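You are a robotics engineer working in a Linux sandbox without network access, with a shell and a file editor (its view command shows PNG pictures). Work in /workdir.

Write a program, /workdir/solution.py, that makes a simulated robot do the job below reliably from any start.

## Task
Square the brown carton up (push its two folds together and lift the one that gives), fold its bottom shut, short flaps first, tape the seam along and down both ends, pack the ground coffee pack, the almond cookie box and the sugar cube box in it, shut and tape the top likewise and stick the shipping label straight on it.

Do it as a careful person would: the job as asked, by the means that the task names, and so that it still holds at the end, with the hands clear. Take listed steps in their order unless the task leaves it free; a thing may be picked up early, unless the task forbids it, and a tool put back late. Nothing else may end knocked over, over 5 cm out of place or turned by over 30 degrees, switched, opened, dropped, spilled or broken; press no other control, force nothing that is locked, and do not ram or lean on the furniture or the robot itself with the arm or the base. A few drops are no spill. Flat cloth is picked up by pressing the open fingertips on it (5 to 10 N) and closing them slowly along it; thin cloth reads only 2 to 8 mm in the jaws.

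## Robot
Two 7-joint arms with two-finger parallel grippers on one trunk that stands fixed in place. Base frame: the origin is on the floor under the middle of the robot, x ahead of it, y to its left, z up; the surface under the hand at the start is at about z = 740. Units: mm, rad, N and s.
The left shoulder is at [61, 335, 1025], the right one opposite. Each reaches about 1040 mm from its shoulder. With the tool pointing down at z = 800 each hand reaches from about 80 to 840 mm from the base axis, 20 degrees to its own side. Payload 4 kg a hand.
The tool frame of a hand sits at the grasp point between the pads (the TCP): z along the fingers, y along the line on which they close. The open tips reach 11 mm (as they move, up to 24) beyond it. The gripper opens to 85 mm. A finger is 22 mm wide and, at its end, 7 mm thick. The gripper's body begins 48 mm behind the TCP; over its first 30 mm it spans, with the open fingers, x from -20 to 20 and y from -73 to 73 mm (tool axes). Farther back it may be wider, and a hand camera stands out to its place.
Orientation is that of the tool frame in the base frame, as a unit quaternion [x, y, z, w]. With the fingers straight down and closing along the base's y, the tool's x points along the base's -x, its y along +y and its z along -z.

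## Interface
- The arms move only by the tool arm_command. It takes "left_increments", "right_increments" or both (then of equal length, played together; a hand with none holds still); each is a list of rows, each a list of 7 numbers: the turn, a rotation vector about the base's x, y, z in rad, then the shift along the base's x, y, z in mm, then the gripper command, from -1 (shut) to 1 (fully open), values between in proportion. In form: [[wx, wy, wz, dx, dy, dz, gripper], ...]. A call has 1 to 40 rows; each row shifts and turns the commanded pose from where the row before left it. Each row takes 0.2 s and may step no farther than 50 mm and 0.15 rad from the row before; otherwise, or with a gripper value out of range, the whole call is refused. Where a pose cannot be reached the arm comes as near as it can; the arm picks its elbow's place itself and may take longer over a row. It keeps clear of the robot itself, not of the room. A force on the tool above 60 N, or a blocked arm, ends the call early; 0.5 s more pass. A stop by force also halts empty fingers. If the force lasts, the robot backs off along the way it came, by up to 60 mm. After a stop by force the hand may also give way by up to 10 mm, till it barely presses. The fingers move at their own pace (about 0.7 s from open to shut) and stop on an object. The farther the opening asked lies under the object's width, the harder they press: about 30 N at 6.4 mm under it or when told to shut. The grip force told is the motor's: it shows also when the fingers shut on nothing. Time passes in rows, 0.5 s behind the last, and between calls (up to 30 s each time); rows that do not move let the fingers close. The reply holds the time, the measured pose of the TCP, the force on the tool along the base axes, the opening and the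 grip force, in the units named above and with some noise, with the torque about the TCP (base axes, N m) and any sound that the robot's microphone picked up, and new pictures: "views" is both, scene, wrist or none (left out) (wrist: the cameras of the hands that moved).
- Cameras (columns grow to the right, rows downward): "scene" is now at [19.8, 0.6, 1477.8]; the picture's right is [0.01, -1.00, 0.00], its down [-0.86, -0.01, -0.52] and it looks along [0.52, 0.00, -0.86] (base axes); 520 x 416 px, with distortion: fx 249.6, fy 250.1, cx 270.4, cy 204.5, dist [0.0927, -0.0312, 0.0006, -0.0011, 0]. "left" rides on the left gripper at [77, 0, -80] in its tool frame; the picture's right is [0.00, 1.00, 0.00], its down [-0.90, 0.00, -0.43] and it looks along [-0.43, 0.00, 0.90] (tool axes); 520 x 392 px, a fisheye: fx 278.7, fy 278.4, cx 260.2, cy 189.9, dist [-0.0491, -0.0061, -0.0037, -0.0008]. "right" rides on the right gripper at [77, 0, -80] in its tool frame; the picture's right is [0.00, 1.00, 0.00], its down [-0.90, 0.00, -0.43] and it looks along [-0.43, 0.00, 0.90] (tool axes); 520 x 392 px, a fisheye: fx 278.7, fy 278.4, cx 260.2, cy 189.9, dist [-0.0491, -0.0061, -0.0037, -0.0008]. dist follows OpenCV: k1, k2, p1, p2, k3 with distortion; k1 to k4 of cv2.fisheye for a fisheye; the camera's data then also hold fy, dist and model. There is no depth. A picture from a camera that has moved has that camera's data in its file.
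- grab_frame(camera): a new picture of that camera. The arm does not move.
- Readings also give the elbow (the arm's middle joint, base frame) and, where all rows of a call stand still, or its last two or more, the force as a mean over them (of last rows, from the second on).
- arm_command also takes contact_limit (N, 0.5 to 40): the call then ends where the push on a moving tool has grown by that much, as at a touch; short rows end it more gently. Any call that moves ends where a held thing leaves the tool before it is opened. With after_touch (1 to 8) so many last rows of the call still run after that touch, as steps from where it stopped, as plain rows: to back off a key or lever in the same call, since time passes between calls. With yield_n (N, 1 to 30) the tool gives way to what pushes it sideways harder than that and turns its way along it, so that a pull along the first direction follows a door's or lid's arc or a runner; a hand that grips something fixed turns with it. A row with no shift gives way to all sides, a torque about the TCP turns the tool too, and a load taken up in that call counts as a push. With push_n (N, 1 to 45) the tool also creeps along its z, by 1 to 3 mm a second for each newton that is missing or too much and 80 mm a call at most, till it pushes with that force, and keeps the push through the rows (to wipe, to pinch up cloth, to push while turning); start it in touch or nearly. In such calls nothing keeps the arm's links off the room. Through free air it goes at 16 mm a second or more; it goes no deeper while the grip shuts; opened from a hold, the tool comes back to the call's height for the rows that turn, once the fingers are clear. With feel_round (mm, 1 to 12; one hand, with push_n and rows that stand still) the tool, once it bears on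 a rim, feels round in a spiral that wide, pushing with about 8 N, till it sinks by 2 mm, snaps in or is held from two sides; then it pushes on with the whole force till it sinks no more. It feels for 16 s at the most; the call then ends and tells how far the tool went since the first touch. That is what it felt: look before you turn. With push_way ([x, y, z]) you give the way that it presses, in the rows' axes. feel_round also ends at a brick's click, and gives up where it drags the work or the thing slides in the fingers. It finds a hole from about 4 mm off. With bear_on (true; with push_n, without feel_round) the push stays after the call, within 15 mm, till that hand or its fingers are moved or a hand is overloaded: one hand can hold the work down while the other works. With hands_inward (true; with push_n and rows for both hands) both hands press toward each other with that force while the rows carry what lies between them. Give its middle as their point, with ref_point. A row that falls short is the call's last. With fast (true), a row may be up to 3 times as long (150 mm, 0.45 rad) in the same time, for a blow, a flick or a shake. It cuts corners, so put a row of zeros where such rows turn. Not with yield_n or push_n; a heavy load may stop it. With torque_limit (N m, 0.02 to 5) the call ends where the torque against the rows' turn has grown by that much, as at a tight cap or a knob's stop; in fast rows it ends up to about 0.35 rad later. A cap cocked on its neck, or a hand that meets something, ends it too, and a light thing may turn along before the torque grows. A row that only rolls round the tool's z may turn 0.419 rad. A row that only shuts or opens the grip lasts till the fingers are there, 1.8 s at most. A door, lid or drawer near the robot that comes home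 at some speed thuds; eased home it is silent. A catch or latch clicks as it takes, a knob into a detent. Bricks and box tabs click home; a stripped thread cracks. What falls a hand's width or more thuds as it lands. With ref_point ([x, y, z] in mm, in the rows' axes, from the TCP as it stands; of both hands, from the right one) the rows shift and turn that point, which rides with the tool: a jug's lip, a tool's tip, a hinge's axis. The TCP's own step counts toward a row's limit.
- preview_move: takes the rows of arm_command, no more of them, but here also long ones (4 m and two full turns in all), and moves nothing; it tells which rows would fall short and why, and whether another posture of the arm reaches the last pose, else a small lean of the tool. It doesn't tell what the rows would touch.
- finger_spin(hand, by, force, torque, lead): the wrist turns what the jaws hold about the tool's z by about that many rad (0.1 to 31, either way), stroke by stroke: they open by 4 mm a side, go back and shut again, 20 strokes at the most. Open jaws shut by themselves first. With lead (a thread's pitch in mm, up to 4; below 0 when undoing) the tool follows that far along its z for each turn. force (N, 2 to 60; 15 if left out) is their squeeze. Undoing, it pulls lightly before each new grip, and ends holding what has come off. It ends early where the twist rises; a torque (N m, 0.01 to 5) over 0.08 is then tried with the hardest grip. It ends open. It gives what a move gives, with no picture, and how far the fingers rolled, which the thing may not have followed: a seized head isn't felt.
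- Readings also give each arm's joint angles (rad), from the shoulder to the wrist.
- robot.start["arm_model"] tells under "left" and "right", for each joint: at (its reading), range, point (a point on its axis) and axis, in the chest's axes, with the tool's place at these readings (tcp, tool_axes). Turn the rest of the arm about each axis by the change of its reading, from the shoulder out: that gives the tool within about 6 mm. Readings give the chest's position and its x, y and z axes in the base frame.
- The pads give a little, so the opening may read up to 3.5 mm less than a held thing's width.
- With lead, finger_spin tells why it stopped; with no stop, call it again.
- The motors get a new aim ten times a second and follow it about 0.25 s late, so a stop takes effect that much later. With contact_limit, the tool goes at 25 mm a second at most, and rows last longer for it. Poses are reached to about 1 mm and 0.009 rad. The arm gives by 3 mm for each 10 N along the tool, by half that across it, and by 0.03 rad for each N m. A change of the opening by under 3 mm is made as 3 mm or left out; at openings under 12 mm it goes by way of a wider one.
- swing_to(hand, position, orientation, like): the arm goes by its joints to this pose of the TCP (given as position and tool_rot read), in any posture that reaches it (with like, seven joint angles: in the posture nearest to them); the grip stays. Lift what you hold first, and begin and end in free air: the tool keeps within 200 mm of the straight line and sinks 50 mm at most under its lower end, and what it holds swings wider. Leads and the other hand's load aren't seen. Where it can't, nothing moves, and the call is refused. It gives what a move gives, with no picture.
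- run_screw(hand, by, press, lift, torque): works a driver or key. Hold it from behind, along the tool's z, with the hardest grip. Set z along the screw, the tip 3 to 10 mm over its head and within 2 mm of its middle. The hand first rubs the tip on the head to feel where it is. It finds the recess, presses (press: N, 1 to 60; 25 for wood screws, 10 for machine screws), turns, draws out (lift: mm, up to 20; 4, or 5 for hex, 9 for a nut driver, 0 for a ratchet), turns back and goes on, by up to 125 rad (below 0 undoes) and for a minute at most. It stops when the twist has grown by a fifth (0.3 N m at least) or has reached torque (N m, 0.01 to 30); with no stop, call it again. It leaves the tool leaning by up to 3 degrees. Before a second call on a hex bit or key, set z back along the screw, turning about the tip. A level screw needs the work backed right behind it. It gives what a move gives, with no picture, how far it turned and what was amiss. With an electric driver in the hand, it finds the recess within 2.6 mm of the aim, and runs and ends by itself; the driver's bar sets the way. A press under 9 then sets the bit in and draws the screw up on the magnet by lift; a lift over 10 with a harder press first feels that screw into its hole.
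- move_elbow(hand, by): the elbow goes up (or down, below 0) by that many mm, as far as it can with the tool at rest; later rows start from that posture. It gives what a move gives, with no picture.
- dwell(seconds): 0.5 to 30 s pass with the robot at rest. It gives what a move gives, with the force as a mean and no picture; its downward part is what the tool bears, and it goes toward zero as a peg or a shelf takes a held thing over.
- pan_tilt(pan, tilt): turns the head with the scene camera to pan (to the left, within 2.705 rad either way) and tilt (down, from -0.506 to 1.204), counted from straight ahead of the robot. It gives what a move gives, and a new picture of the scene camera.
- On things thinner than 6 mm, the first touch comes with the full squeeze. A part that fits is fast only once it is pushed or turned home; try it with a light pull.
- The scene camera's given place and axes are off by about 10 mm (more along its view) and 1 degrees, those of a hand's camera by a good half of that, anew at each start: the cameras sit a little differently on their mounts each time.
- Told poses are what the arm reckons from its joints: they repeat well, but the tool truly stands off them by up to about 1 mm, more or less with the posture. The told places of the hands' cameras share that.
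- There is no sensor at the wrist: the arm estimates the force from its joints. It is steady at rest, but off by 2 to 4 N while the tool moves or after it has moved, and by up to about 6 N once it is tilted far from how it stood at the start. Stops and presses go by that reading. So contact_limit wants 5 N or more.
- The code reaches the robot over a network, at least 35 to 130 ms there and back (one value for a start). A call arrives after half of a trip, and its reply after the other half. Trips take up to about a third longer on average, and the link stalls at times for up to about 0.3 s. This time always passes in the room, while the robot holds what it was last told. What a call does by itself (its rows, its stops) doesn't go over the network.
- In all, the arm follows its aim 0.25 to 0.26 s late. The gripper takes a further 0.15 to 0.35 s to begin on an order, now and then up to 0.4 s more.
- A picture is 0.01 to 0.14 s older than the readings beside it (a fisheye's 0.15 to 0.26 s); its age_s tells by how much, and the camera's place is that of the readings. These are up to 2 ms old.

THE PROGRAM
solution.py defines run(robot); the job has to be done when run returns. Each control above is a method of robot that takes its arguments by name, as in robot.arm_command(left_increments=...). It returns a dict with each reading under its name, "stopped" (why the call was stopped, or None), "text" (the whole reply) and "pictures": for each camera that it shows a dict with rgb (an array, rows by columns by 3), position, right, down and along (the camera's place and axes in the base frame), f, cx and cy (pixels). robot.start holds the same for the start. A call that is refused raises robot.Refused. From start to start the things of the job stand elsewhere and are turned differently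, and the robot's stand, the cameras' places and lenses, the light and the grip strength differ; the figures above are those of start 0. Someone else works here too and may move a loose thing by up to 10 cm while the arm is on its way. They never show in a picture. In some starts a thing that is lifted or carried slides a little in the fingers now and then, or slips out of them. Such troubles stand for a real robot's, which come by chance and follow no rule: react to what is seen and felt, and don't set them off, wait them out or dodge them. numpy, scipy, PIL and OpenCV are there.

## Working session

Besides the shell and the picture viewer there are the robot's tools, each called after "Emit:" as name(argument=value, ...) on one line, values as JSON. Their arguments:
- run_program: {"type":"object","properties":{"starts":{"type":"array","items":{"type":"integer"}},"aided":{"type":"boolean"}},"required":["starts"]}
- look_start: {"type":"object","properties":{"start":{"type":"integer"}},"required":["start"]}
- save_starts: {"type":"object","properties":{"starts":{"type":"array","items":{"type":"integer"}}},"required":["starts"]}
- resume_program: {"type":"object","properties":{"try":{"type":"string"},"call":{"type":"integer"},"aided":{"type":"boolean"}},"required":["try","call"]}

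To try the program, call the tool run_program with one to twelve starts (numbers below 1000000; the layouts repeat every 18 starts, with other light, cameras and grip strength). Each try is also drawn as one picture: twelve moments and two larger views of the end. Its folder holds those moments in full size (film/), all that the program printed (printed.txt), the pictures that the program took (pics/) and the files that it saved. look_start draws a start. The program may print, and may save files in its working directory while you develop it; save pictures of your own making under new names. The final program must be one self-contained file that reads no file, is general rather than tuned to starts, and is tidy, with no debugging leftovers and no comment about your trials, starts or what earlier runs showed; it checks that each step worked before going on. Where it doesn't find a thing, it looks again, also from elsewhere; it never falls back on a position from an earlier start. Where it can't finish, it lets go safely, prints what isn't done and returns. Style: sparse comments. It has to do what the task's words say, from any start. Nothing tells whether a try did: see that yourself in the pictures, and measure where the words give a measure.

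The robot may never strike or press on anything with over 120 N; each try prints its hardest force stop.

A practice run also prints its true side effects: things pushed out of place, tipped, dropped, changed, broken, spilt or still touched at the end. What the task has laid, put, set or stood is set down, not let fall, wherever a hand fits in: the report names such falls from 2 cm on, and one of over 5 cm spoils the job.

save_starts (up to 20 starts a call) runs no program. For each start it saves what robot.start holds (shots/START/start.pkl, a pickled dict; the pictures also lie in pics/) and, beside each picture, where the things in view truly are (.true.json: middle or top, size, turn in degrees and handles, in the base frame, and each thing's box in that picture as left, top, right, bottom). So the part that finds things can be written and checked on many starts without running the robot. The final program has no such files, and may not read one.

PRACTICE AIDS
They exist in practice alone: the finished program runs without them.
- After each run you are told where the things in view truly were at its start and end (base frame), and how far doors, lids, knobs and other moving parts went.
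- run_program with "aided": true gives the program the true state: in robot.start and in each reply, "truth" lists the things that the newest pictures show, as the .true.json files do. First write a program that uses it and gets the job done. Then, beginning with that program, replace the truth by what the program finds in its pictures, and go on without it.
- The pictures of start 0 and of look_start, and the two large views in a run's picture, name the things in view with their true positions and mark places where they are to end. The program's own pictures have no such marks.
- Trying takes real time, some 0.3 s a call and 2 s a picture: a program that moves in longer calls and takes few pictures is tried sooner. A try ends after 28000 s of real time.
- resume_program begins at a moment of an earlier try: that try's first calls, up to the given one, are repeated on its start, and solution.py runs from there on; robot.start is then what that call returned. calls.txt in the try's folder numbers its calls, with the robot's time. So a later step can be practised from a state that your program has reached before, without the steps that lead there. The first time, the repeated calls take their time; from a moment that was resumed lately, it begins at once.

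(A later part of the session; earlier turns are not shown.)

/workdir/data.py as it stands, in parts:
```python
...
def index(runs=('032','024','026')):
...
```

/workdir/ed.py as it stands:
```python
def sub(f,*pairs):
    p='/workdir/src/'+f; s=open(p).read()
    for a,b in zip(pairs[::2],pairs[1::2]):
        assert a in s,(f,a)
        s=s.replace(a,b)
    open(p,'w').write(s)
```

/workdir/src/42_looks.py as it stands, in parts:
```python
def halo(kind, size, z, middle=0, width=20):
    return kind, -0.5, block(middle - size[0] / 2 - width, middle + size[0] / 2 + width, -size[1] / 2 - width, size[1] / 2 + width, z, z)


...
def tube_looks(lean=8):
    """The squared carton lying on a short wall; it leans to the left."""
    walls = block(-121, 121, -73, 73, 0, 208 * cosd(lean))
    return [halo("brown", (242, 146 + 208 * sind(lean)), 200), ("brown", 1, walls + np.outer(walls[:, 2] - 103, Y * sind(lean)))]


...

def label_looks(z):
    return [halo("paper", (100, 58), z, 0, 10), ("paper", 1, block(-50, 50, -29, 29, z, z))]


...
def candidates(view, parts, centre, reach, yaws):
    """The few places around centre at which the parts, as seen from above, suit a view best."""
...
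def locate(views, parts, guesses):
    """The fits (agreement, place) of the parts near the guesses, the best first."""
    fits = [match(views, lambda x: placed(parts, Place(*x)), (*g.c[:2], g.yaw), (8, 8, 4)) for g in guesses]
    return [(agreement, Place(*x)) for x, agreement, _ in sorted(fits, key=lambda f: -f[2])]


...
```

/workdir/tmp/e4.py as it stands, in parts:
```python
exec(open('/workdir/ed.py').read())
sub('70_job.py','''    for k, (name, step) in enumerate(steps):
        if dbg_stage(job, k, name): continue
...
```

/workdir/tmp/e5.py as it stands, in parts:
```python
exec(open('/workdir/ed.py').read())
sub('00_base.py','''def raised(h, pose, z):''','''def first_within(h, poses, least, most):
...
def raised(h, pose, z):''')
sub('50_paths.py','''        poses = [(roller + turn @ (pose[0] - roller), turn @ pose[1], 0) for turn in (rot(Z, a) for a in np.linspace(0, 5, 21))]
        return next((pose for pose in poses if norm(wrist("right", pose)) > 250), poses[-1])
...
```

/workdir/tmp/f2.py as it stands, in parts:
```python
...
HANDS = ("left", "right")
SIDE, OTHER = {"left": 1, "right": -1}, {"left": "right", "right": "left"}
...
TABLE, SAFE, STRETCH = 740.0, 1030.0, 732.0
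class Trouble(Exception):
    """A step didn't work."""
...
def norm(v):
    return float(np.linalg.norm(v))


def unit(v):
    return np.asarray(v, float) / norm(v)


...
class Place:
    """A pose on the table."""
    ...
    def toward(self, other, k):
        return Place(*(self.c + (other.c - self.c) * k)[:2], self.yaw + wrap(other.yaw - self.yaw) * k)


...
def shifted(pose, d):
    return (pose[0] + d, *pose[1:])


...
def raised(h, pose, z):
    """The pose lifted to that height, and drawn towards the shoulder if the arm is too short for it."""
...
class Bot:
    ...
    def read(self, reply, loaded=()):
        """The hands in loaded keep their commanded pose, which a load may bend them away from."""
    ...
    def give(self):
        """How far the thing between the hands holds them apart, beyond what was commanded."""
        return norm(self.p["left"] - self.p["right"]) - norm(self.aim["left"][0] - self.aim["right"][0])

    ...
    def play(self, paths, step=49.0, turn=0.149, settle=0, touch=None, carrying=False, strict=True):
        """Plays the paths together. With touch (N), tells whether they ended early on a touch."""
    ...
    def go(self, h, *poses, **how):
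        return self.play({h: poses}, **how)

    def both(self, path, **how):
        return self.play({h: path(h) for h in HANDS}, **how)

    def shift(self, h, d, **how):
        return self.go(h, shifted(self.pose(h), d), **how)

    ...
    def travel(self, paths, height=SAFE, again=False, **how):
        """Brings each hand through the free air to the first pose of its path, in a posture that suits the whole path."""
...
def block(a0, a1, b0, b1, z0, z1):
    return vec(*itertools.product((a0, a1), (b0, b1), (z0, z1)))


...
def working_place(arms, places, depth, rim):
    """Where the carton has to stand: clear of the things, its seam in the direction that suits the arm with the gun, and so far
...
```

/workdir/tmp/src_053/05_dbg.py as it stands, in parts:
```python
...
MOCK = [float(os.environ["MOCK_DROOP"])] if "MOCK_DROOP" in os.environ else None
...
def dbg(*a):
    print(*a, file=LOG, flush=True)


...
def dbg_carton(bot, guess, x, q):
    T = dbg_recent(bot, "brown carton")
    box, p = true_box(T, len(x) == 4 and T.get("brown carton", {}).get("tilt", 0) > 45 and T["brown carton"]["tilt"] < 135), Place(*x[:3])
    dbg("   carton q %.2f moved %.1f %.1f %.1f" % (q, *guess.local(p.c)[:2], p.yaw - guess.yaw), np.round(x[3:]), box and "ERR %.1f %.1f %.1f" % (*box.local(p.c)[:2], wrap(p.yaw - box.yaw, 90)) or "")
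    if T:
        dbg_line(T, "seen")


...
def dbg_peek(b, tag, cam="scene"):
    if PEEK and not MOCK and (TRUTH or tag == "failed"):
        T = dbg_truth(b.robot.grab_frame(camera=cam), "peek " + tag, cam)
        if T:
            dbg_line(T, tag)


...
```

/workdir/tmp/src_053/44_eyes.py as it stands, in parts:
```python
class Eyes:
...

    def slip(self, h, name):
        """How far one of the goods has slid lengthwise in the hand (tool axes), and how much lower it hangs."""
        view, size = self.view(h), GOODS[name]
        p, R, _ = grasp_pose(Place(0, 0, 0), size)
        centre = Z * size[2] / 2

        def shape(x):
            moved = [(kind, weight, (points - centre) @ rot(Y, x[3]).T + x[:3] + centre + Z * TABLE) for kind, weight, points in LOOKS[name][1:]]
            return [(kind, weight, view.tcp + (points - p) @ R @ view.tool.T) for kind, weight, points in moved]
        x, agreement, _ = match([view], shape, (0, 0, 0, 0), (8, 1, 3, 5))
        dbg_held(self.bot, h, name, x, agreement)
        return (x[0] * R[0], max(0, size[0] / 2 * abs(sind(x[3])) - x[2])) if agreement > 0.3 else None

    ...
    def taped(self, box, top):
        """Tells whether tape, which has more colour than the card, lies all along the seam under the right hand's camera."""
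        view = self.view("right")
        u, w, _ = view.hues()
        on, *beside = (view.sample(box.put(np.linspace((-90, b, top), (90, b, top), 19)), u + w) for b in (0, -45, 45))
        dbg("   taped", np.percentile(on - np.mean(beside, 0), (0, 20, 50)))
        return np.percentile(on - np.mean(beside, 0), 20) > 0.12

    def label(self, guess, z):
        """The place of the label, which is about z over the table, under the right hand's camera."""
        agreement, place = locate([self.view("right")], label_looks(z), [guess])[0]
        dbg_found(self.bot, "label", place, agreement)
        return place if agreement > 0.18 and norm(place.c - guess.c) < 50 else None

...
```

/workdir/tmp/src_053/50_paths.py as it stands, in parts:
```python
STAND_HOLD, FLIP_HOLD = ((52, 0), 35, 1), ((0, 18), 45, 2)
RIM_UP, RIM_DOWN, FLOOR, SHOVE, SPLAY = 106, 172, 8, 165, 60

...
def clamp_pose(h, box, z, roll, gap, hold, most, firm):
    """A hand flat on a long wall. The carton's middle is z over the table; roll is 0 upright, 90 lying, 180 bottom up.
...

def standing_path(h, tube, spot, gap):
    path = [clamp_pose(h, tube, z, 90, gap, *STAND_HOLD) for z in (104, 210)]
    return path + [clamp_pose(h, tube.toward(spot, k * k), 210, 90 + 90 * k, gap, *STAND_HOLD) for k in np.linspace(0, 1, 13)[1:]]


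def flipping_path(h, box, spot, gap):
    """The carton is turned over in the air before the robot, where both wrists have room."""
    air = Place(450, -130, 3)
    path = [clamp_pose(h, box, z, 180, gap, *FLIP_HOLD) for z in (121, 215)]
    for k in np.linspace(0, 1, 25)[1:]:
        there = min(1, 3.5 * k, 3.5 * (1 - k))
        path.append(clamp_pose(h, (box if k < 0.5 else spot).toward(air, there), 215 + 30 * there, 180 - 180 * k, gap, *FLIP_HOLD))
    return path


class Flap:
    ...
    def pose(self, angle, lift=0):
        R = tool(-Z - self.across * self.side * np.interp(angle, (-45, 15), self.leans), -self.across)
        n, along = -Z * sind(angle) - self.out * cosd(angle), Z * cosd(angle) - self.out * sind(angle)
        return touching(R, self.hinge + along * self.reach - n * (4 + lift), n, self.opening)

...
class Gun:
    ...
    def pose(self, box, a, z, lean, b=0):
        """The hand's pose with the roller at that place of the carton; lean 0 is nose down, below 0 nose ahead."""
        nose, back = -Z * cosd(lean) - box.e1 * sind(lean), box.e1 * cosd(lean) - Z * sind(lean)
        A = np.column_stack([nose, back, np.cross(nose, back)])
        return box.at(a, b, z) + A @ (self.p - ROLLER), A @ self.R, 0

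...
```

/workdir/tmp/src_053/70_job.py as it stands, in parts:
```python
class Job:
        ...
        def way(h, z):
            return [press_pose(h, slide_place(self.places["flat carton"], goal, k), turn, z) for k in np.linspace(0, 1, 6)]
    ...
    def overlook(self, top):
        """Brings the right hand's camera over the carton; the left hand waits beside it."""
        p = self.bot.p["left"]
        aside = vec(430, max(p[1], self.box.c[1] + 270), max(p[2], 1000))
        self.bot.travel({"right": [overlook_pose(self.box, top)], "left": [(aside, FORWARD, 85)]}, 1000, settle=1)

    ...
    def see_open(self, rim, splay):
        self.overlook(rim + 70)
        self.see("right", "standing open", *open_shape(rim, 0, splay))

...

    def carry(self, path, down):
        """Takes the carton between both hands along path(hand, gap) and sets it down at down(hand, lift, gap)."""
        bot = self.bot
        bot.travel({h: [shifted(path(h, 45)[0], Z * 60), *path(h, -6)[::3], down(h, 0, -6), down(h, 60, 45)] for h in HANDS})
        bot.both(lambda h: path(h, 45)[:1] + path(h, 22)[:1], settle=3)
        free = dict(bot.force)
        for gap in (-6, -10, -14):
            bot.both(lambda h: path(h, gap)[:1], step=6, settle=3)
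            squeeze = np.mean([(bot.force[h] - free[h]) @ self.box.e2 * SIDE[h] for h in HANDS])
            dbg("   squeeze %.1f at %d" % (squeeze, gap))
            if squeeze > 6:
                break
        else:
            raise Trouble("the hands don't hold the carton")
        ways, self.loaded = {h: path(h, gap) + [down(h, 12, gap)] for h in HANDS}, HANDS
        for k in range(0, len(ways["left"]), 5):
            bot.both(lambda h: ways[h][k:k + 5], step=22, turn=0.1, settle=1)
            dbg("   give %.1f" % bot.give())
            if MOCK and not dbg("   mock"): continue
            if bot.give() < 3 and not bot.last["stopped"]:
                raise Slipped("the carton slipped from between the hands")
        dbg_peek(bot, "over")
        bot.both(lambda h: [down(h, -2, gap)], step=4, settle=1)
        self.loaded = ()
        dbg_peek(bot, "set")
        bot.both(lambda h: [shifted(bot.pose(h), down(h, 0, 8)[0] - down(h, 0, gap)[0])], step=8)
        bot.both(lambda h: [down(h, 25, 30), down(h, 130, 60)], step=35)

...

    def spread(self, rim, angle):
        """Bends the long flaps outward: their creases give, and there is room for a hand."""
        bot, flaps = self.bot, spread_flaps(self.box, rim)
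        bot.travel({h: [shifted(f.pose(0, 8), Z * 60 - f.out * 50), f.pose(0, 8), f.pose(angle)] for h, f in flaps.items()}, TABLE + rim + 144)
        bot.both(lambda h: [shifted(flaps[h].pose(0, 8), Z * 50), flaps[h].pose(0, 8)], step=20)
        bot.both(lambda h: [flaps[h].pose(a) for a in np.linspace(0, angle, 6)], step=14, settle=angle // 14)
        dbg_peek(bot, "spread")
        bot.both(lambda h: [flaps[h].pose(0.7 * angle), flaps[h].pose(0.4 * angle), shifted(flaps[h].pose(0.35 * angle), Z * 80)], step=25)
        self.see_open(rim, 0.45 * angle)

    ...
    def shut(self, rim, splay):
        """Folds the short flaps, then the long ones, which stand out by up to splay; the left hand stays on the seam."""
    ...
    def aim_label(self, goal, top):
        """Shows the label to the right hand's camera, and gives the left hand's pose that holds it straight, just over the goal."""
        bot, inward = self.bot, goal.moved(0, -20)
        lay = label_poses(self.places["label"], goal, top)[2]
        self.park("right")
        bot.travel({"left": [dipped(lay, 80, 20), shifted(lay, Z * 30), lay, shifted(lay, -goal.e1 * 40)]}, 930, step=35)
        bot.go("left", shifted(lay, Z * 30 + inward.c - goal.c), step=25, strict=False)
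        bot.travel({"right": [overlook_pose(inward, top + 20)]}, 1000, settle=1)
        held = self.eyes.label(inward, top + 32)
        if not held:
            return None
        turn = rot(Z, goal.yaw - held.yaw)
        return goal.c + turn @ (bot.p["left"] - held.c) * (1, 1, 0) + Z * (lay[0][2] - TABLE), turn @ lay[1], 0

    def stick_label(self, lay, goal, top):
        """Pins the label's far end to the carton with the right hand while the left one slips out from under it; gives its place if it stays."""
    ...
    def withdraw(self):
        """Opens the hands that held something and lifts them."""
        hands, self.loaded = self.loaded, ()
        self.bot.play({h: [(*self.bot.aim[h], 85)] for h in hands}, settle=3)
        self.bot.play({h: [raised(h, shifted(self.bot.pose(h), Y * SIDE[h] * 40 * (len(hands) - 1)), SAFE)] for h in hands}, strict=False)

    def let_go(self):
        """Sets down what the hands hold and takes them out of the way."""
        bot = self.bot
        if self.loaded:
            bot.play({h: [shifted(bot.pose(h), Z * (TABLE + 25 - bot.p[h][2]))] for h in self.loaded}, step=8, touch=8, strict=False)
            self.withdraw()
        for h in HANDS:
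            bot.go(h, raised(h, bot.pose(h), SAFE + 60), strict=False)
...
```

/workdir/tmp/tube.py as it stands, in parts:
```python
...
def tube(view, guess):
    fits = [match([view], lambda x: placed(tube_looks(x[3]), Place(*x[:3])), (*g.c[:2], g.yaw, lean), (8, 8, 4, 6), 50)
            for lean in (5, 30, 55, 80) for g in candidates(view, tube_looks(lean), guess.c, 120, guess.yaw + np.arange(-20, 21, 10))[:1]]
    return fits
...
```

```bash
cd /workdir; python3 - <<'E'
exec(open('/workdir/ed.py').read())
sub('44_eyes.py','agreement > 0.18 and norm(place.c - guess.c) < 50','agreement > 0.5 and norm(place.c - guess.c) < 45',
'''    def slip(self, h, name):''','''    def fallen(self, guess, shut):
        """The place of the carton, its bottom shut or not, after a slip, and whether it lies on a short wall."""
        view, fits = self.view("right"), []
        for lying in (True, False):
            parts = fallen_looks(lying, shut)
            fits.append((*locate([view], parts, candidates(view, parts, guess.c, 160, guess.yaw + np.arange(-50, 51, 10)))[0], lying))
        dbg("   fallen", [("%.2f %.0f %.0f %.0f" % (a, *p.c[:2], p.yaw), lying) for a, p, lying in fits])
        agreement, place, lying = max(fits, key=lambda f: f[0])
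        dbg_carton(self.bot, guess, (*place.c[:2], place.yaw), agreement)
        return (place, lying) if agreement > 0.65 else None

    def slip(self, h, name):''')
sub('42_looks.py','''def label_looks(z):''','''def fallen_looks(lying, shut):
    """The carton with straight flaps; the table shows through it if it stands and isn't shut."""
    if lying and not shut:
        return tube_looks()
    (near, far), top = ((-55, 121), 208) if lying else ((-104, 104), 176 if shut else 242)
    parts = [halo("brown", (far - near, 148), top, (far + near) / 2), ("brown", 1, block(near, far, -74, 74, 0, top))]
    return parts if shut else parts + [("any", 0, block(-104, 104, -74, 74, 0, 0)), ("brown", -2, block(-70, 70, -45, 45, 0, 0))]


def label_looks(z):''')
sub('50_paths.py','''def standing_path(h, tube, spot, gap):
    path = [clamp_pose(h, tube, z, 90, gap, *STAND_HOLD) for z in (104, 210)]
    return path + [clamp_pose(h, tube.toward(spot, k * k), 210, 90 + 90 * k, gap, *STAND_HOLD) for k in np.linspace(0, 1, 13)[1:]]


def flipping_path(h, box, spot, gap):''','''def standing_path(h, tube, roll, spot, gap):
    path = [clamp_pose(h, tube, z, roll, gap, *STAND_HOLD) for z in (MIDDLE[roll], 210)]
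    return path + [clamp_pose(h, tube.toward(spot, k * k), 210, roll + (180 - roll) * k, gap, *STAND_HOLD) for k in np.linspace(0, 1, 13)[1:]]


def flipping_path(h, box, roll, spot, gap):''',
'''box, z, 180, gap, *FLIP_HOLD) for z in (121, 215)]''','''box, z, roll, gap, *FLIP_HOLD) for z in (MIDDLE[roll], 215)]''',
'''215 + 30 * there, 180 - 180 * k, gap, *FLIP_HOLD))
    return path
''','''215 + 30 * there, roll - roll * k, gap, *FLIP_HOLD))
    return path


def moving_path(h, box, spot, gap):
    return [clamp_pose(h, box.toward(spot, k), MIDDLE[0] + lift, 0, gap, *FLIP_HOLD) for k, lift in ((0, 0), (0, 12), (0.5, 12))]
''',
'''RIM_UP, RIM_DOWN, FLOOR''','''MIDDLE = {0: 55, 90: 104, 180: 121}
RIM_UP, RIM_DOWN, FLOOR''')
s=open('/workdir/src/70_job.py').read()
a,b=s.index('    def carry(self'),s.index('    def spread(self')
s=s[:a]+'''    def carry(self, path, spot, roll, hold):
        """Takes the carton between both hands along path(hand, gap) and sets it down on the spot; tells whether it stayed between them."""
        bot = self.bot

        def down(h, lift, gap):
            return clamp_pose(h, spot, MIDDLE[roll] + lift, roll, gap, *hold)
        bot.travel({h: [shifted(path(h, 45)[0], Z * 60), *path(h, -6)[::3], down(h, 0, -6), down(h, 60, 45)] for h in HANDS})
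        bot.both(lambda h: path(h, 45)[:1] + path(h, 22)[:1], settle=3)
        free = dict(bot.force)
        for gap in (-6, -10, -14):
            bot.both(lambda h: path(h, gap)[:1], step=6, settle=3)
            squeeze = np.mean([(bot.force[h] - free[h]) @ self.box.e2 * SIDE[h] for h in HANDS])
            dbg("   squeeze %.1f at %d" % (squeeze, gap))
            if squeeze > 6:
                break
        ways, self.loaded = {h: path(h, gap) + [down(h, 12, gap)] for h in HANDS}, HANDS
        for k in range(-3, len(ways["left"]), 5):
            if squeeze > 6:
                bot.both(lambda h: ways[h][max(k, 0):k + 5], step=22, turn=0.1, settle=1)
            dbg_drop(bot, k)
            dbg("   give %.1f" % bot.give())
            if MOCK and not dbg("   mock"): continue
            if squeeze <= 6 or bot.give() < 3.5:
                across = bot.p["left"] - bot.p["right"]
                self.box = Place(*(bot.p["right"] + across / 2)[:2], math.degrees(math.atan2(-across[0], across[1])))
                self.set_down()
                return False
        dbg_peek(bot, "over")
        bot.both(lambda h: [down(h, -2, gap)], step=4, settle=1)
        self.box, self.loaded = spot, ()
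        dbg_peek(bot, "set")
        bot.both(lambda h: [shifted(bot.pose(h), down(h, 0, 8)[0] - down(h, 0, gap)[0])], step=8)
        bot.both(lambda h: [down(h, 25, 30), down(h, 130, 60)], step=35)
        return True

    def lies(self, shut):
        """Finds the carton after a slip; tells whether it lies on a short wall."""
        for back in (0, 80):
            self.overlook(230 + back)
            found = self.eyes.fallen(self.box, shut)
            if found:
                self.box, lying = found
                return lying
        raise Trouble("the carton has slipped and can't be taken up again")

    def stand(self):
        """Squares the tube between the hands and stands it bottom up."""
        roll, spot = 90, working_place(self.bot.arm, self.places, self.depth, RIM_DOWN)
        for _ in range(dbg_tries(4)):
            if self.carry(lambda h, gap: standing_path(h, self.box, roll, spot, gap), spot, 180, STAND_HOLD):
                return self.see_open(RIM_DOWN, 0)
            roll = 90 if self.lies(False) else 180
        raise Trouble("the hands don't hold the carton")

    def flip(self):
        roll, spot = 180, working_place(self.bot.arm, self.places, self.depth, RIM_UP)
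        for _ in range(dbg_tries(4)):
            if self.carry(lambda h, gap: flipping_path(h, self.box, roll, spot, gap), spot, 0, FLIP_HOLD):
                return self.see_open(RIM_UP, 0)
            roll = 90 if self.lies(True) else 180 * self.eyes.taped(self.box, RIM_DOWN + 4)
        raise Trouble("the hands don't hold the carton")

    def turn(self, spot):
        """Moves the upright carton to another place."""
        for _ in range(4):
            there = self.carry(lambda h, gap: moving_path(h, self.box, spot, gap), spot, 0, FLIP_HOLD)
            if not self.taped(RIM_UP + 4):
                raise Trouble("the carton isn't standing shut")
            if there:
                return
        raise Trouble("the hands don't hold the carton")

'''+s[b:]
open('/workdir/src/70_job.py','w').write(s)
sub('70_job.py','''        self.bot.play({h: [(*self.bot.aim[h], 85)] for h in hands}, settle=3)
        self.bot.play({h: [raised(h, shifted(self.bot.pose(h), Y * SIDE[h] * 40 * (len(hands) - 1)), SAFE)] for h in hands}, strict=False)

    def let_go(self):
        """Sets down what the hands hold and takes them out of the way."""
        bot = self.bot
        if self.loaded:
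            bot.play({h: [shifted(bot.pose(h), Z * (TABLE + 25 - bot.p[h][2]))] for h in self.loaded}, step=8, touch=8, strict=False)
            self.withdraw()
''','''        apart = unit(self.bot.p["left"] - self.bot.p["right"]) * 45 * (len(hands) - 1)
        free = {h: (self.bot.aim[h][0] + apart * SIDE[h], self.bot.aim[h][1], 85) for h in hands}
        self.bot.play({h: [pose] for h, pose in free.items()}, step=10, settle=3, strict=False)
        self.bot.play({h: [raised(h, pose, SAFE)] for h, pose in free.items()}, strict=False)

    def set_down(self):
        """Lowers what the hands may still hold till it touches, and lets go."""
        bot, lowest = self.bot, TABLE + (125 if len(self.loaded) > 1 else 25)
        bot.play({h: [shifted(bot.pose(h), Z * min(0, lowest - bot.p[h][2]))] for h in self.loaded}, step=8, touch=8, strict=False)
        self.withdraw()

    def let_go(self):
        """Sets down what the hands hold and takes them out of the way."""
        bot = self.bot
        if self.loaded:
            self.set_down()
''',
'''        held = self.eyes.label(inward, top + 32)
        if not held:
            return None
''','''        held = self.eyes.label(inward, top + 32)
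        if not held:
            bot.shift("right", Z * 50 + goal.e1 * 40, settle=1, strict=False)
            held = self.eyes.label(inward, top + 32)
        if not held:
            return None
''')
open('/workdir/src/05_dbg.py','a').write('''

DROPS = []


def dbg_drop(bot, k):
    if DROPS and k >= DROPS[0]:
        DROPS.pop(0)
        d = unit(bot.p["left"] - bot.p["right"])
        keep = {h: bot.pose(h) for h in HANDS}
        bot.both(lambda h: [shifted(keep[h], d * SIDE[h] * 17)], settle=3)
        bot.both(lambda h: [keep[h]], step=6, settle=2)
        dbg_peek(bot, "dropped at %d" % k)
''')
sub('70_job.py','dbg_tries(4)','4 + len(DROPS)')
E
grep -n "standing_path\|flipping_path" src/*.py mock.py | grep -v "^src/50\|^src/70"; grep -n "withdraw" src/70_job.py; ./mockall.sh | tail -22
```

```text
88:                    self.withdraw()
549:                self.withdraw()
651:    def withdraw(self):
663:        self.withdraw()
start 14 t=575 squaR1 carrR1 carrL0 see_L!3 see_R0 carrL1 see_L!2 takeL2 labeL!3 
     open_tube:1547 hands 13; open_tube:1548 hands 16; lay_strip:1847 hands 16
start 16 t=580 survR3 carrR0 carrL1 see_L2 takeL3 labeL!3 
     open_tube:1547 hands 13; open_tube:1548 hands 16; lay_strip:1847 hands 18
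start 1 t=591 survR2 peerL1 carrL2 tapeR0 carrL0 see_L!2 takeL1 aim_L1 labeL!3 
     open_tube:1547 hands 13; open_tube:1548 hands 16
start 3 t=650 survR3 pickL1 carrR0 carrL3 see_R0 tapeR0 carrL0 see_L!2 takeL2 aim_L!1 labeL!3 
     put_down:1929 L table -3; open_tube:1547 hands 13; open_tube:1548 hands 16
start 5 t=570 see_L!3 tapeR1 carrR1 see_L!3 takeL2 labeL!3 
     open_tube:1547 hands 13; open_tube:1548 hands 16
start 7 t=559 survR3 peerL1 carrR0 tapeR1 see_L!2 takeL1 labeL!3 
     open_tube:1547 hands 13; open_tube:1548 hands 16; lay_strip:1855 R limit [6] 0; taped:1591 R limit [6] 0
start 9 t=559 tapeR1 carrR1 carrL0 pickL2 takeL2 labeL!3 
     open_tube:1547 hands 13; open_tube:1548 hands 16
start 11 t=559 see_L!4 see_R1 carrL1 see_L!2 takeL2 labeL!3 
     open_tube:1547 hands 13; open_tube:1548 hands 16
start 13 t=567 peerL1 carrL2 see_R1 carrL0 see_L!2 takeL1 labeL!3 
     open_tube:1547 hands 13; open_tube:1548 hands 16
start 15 t=567 see_R1 see_L!2 takeL2 
     open_tube:1547 hands 13; open_tube:1548 hands 16
start 17 t=586 survR3 carrR0 carrL0 tapeR2 carrR1 carrL0 see_L!2 tapeR1 takeL2 labeL!3 
     open_tube:1547 hands 13; open_tube:1548 hands 16
```

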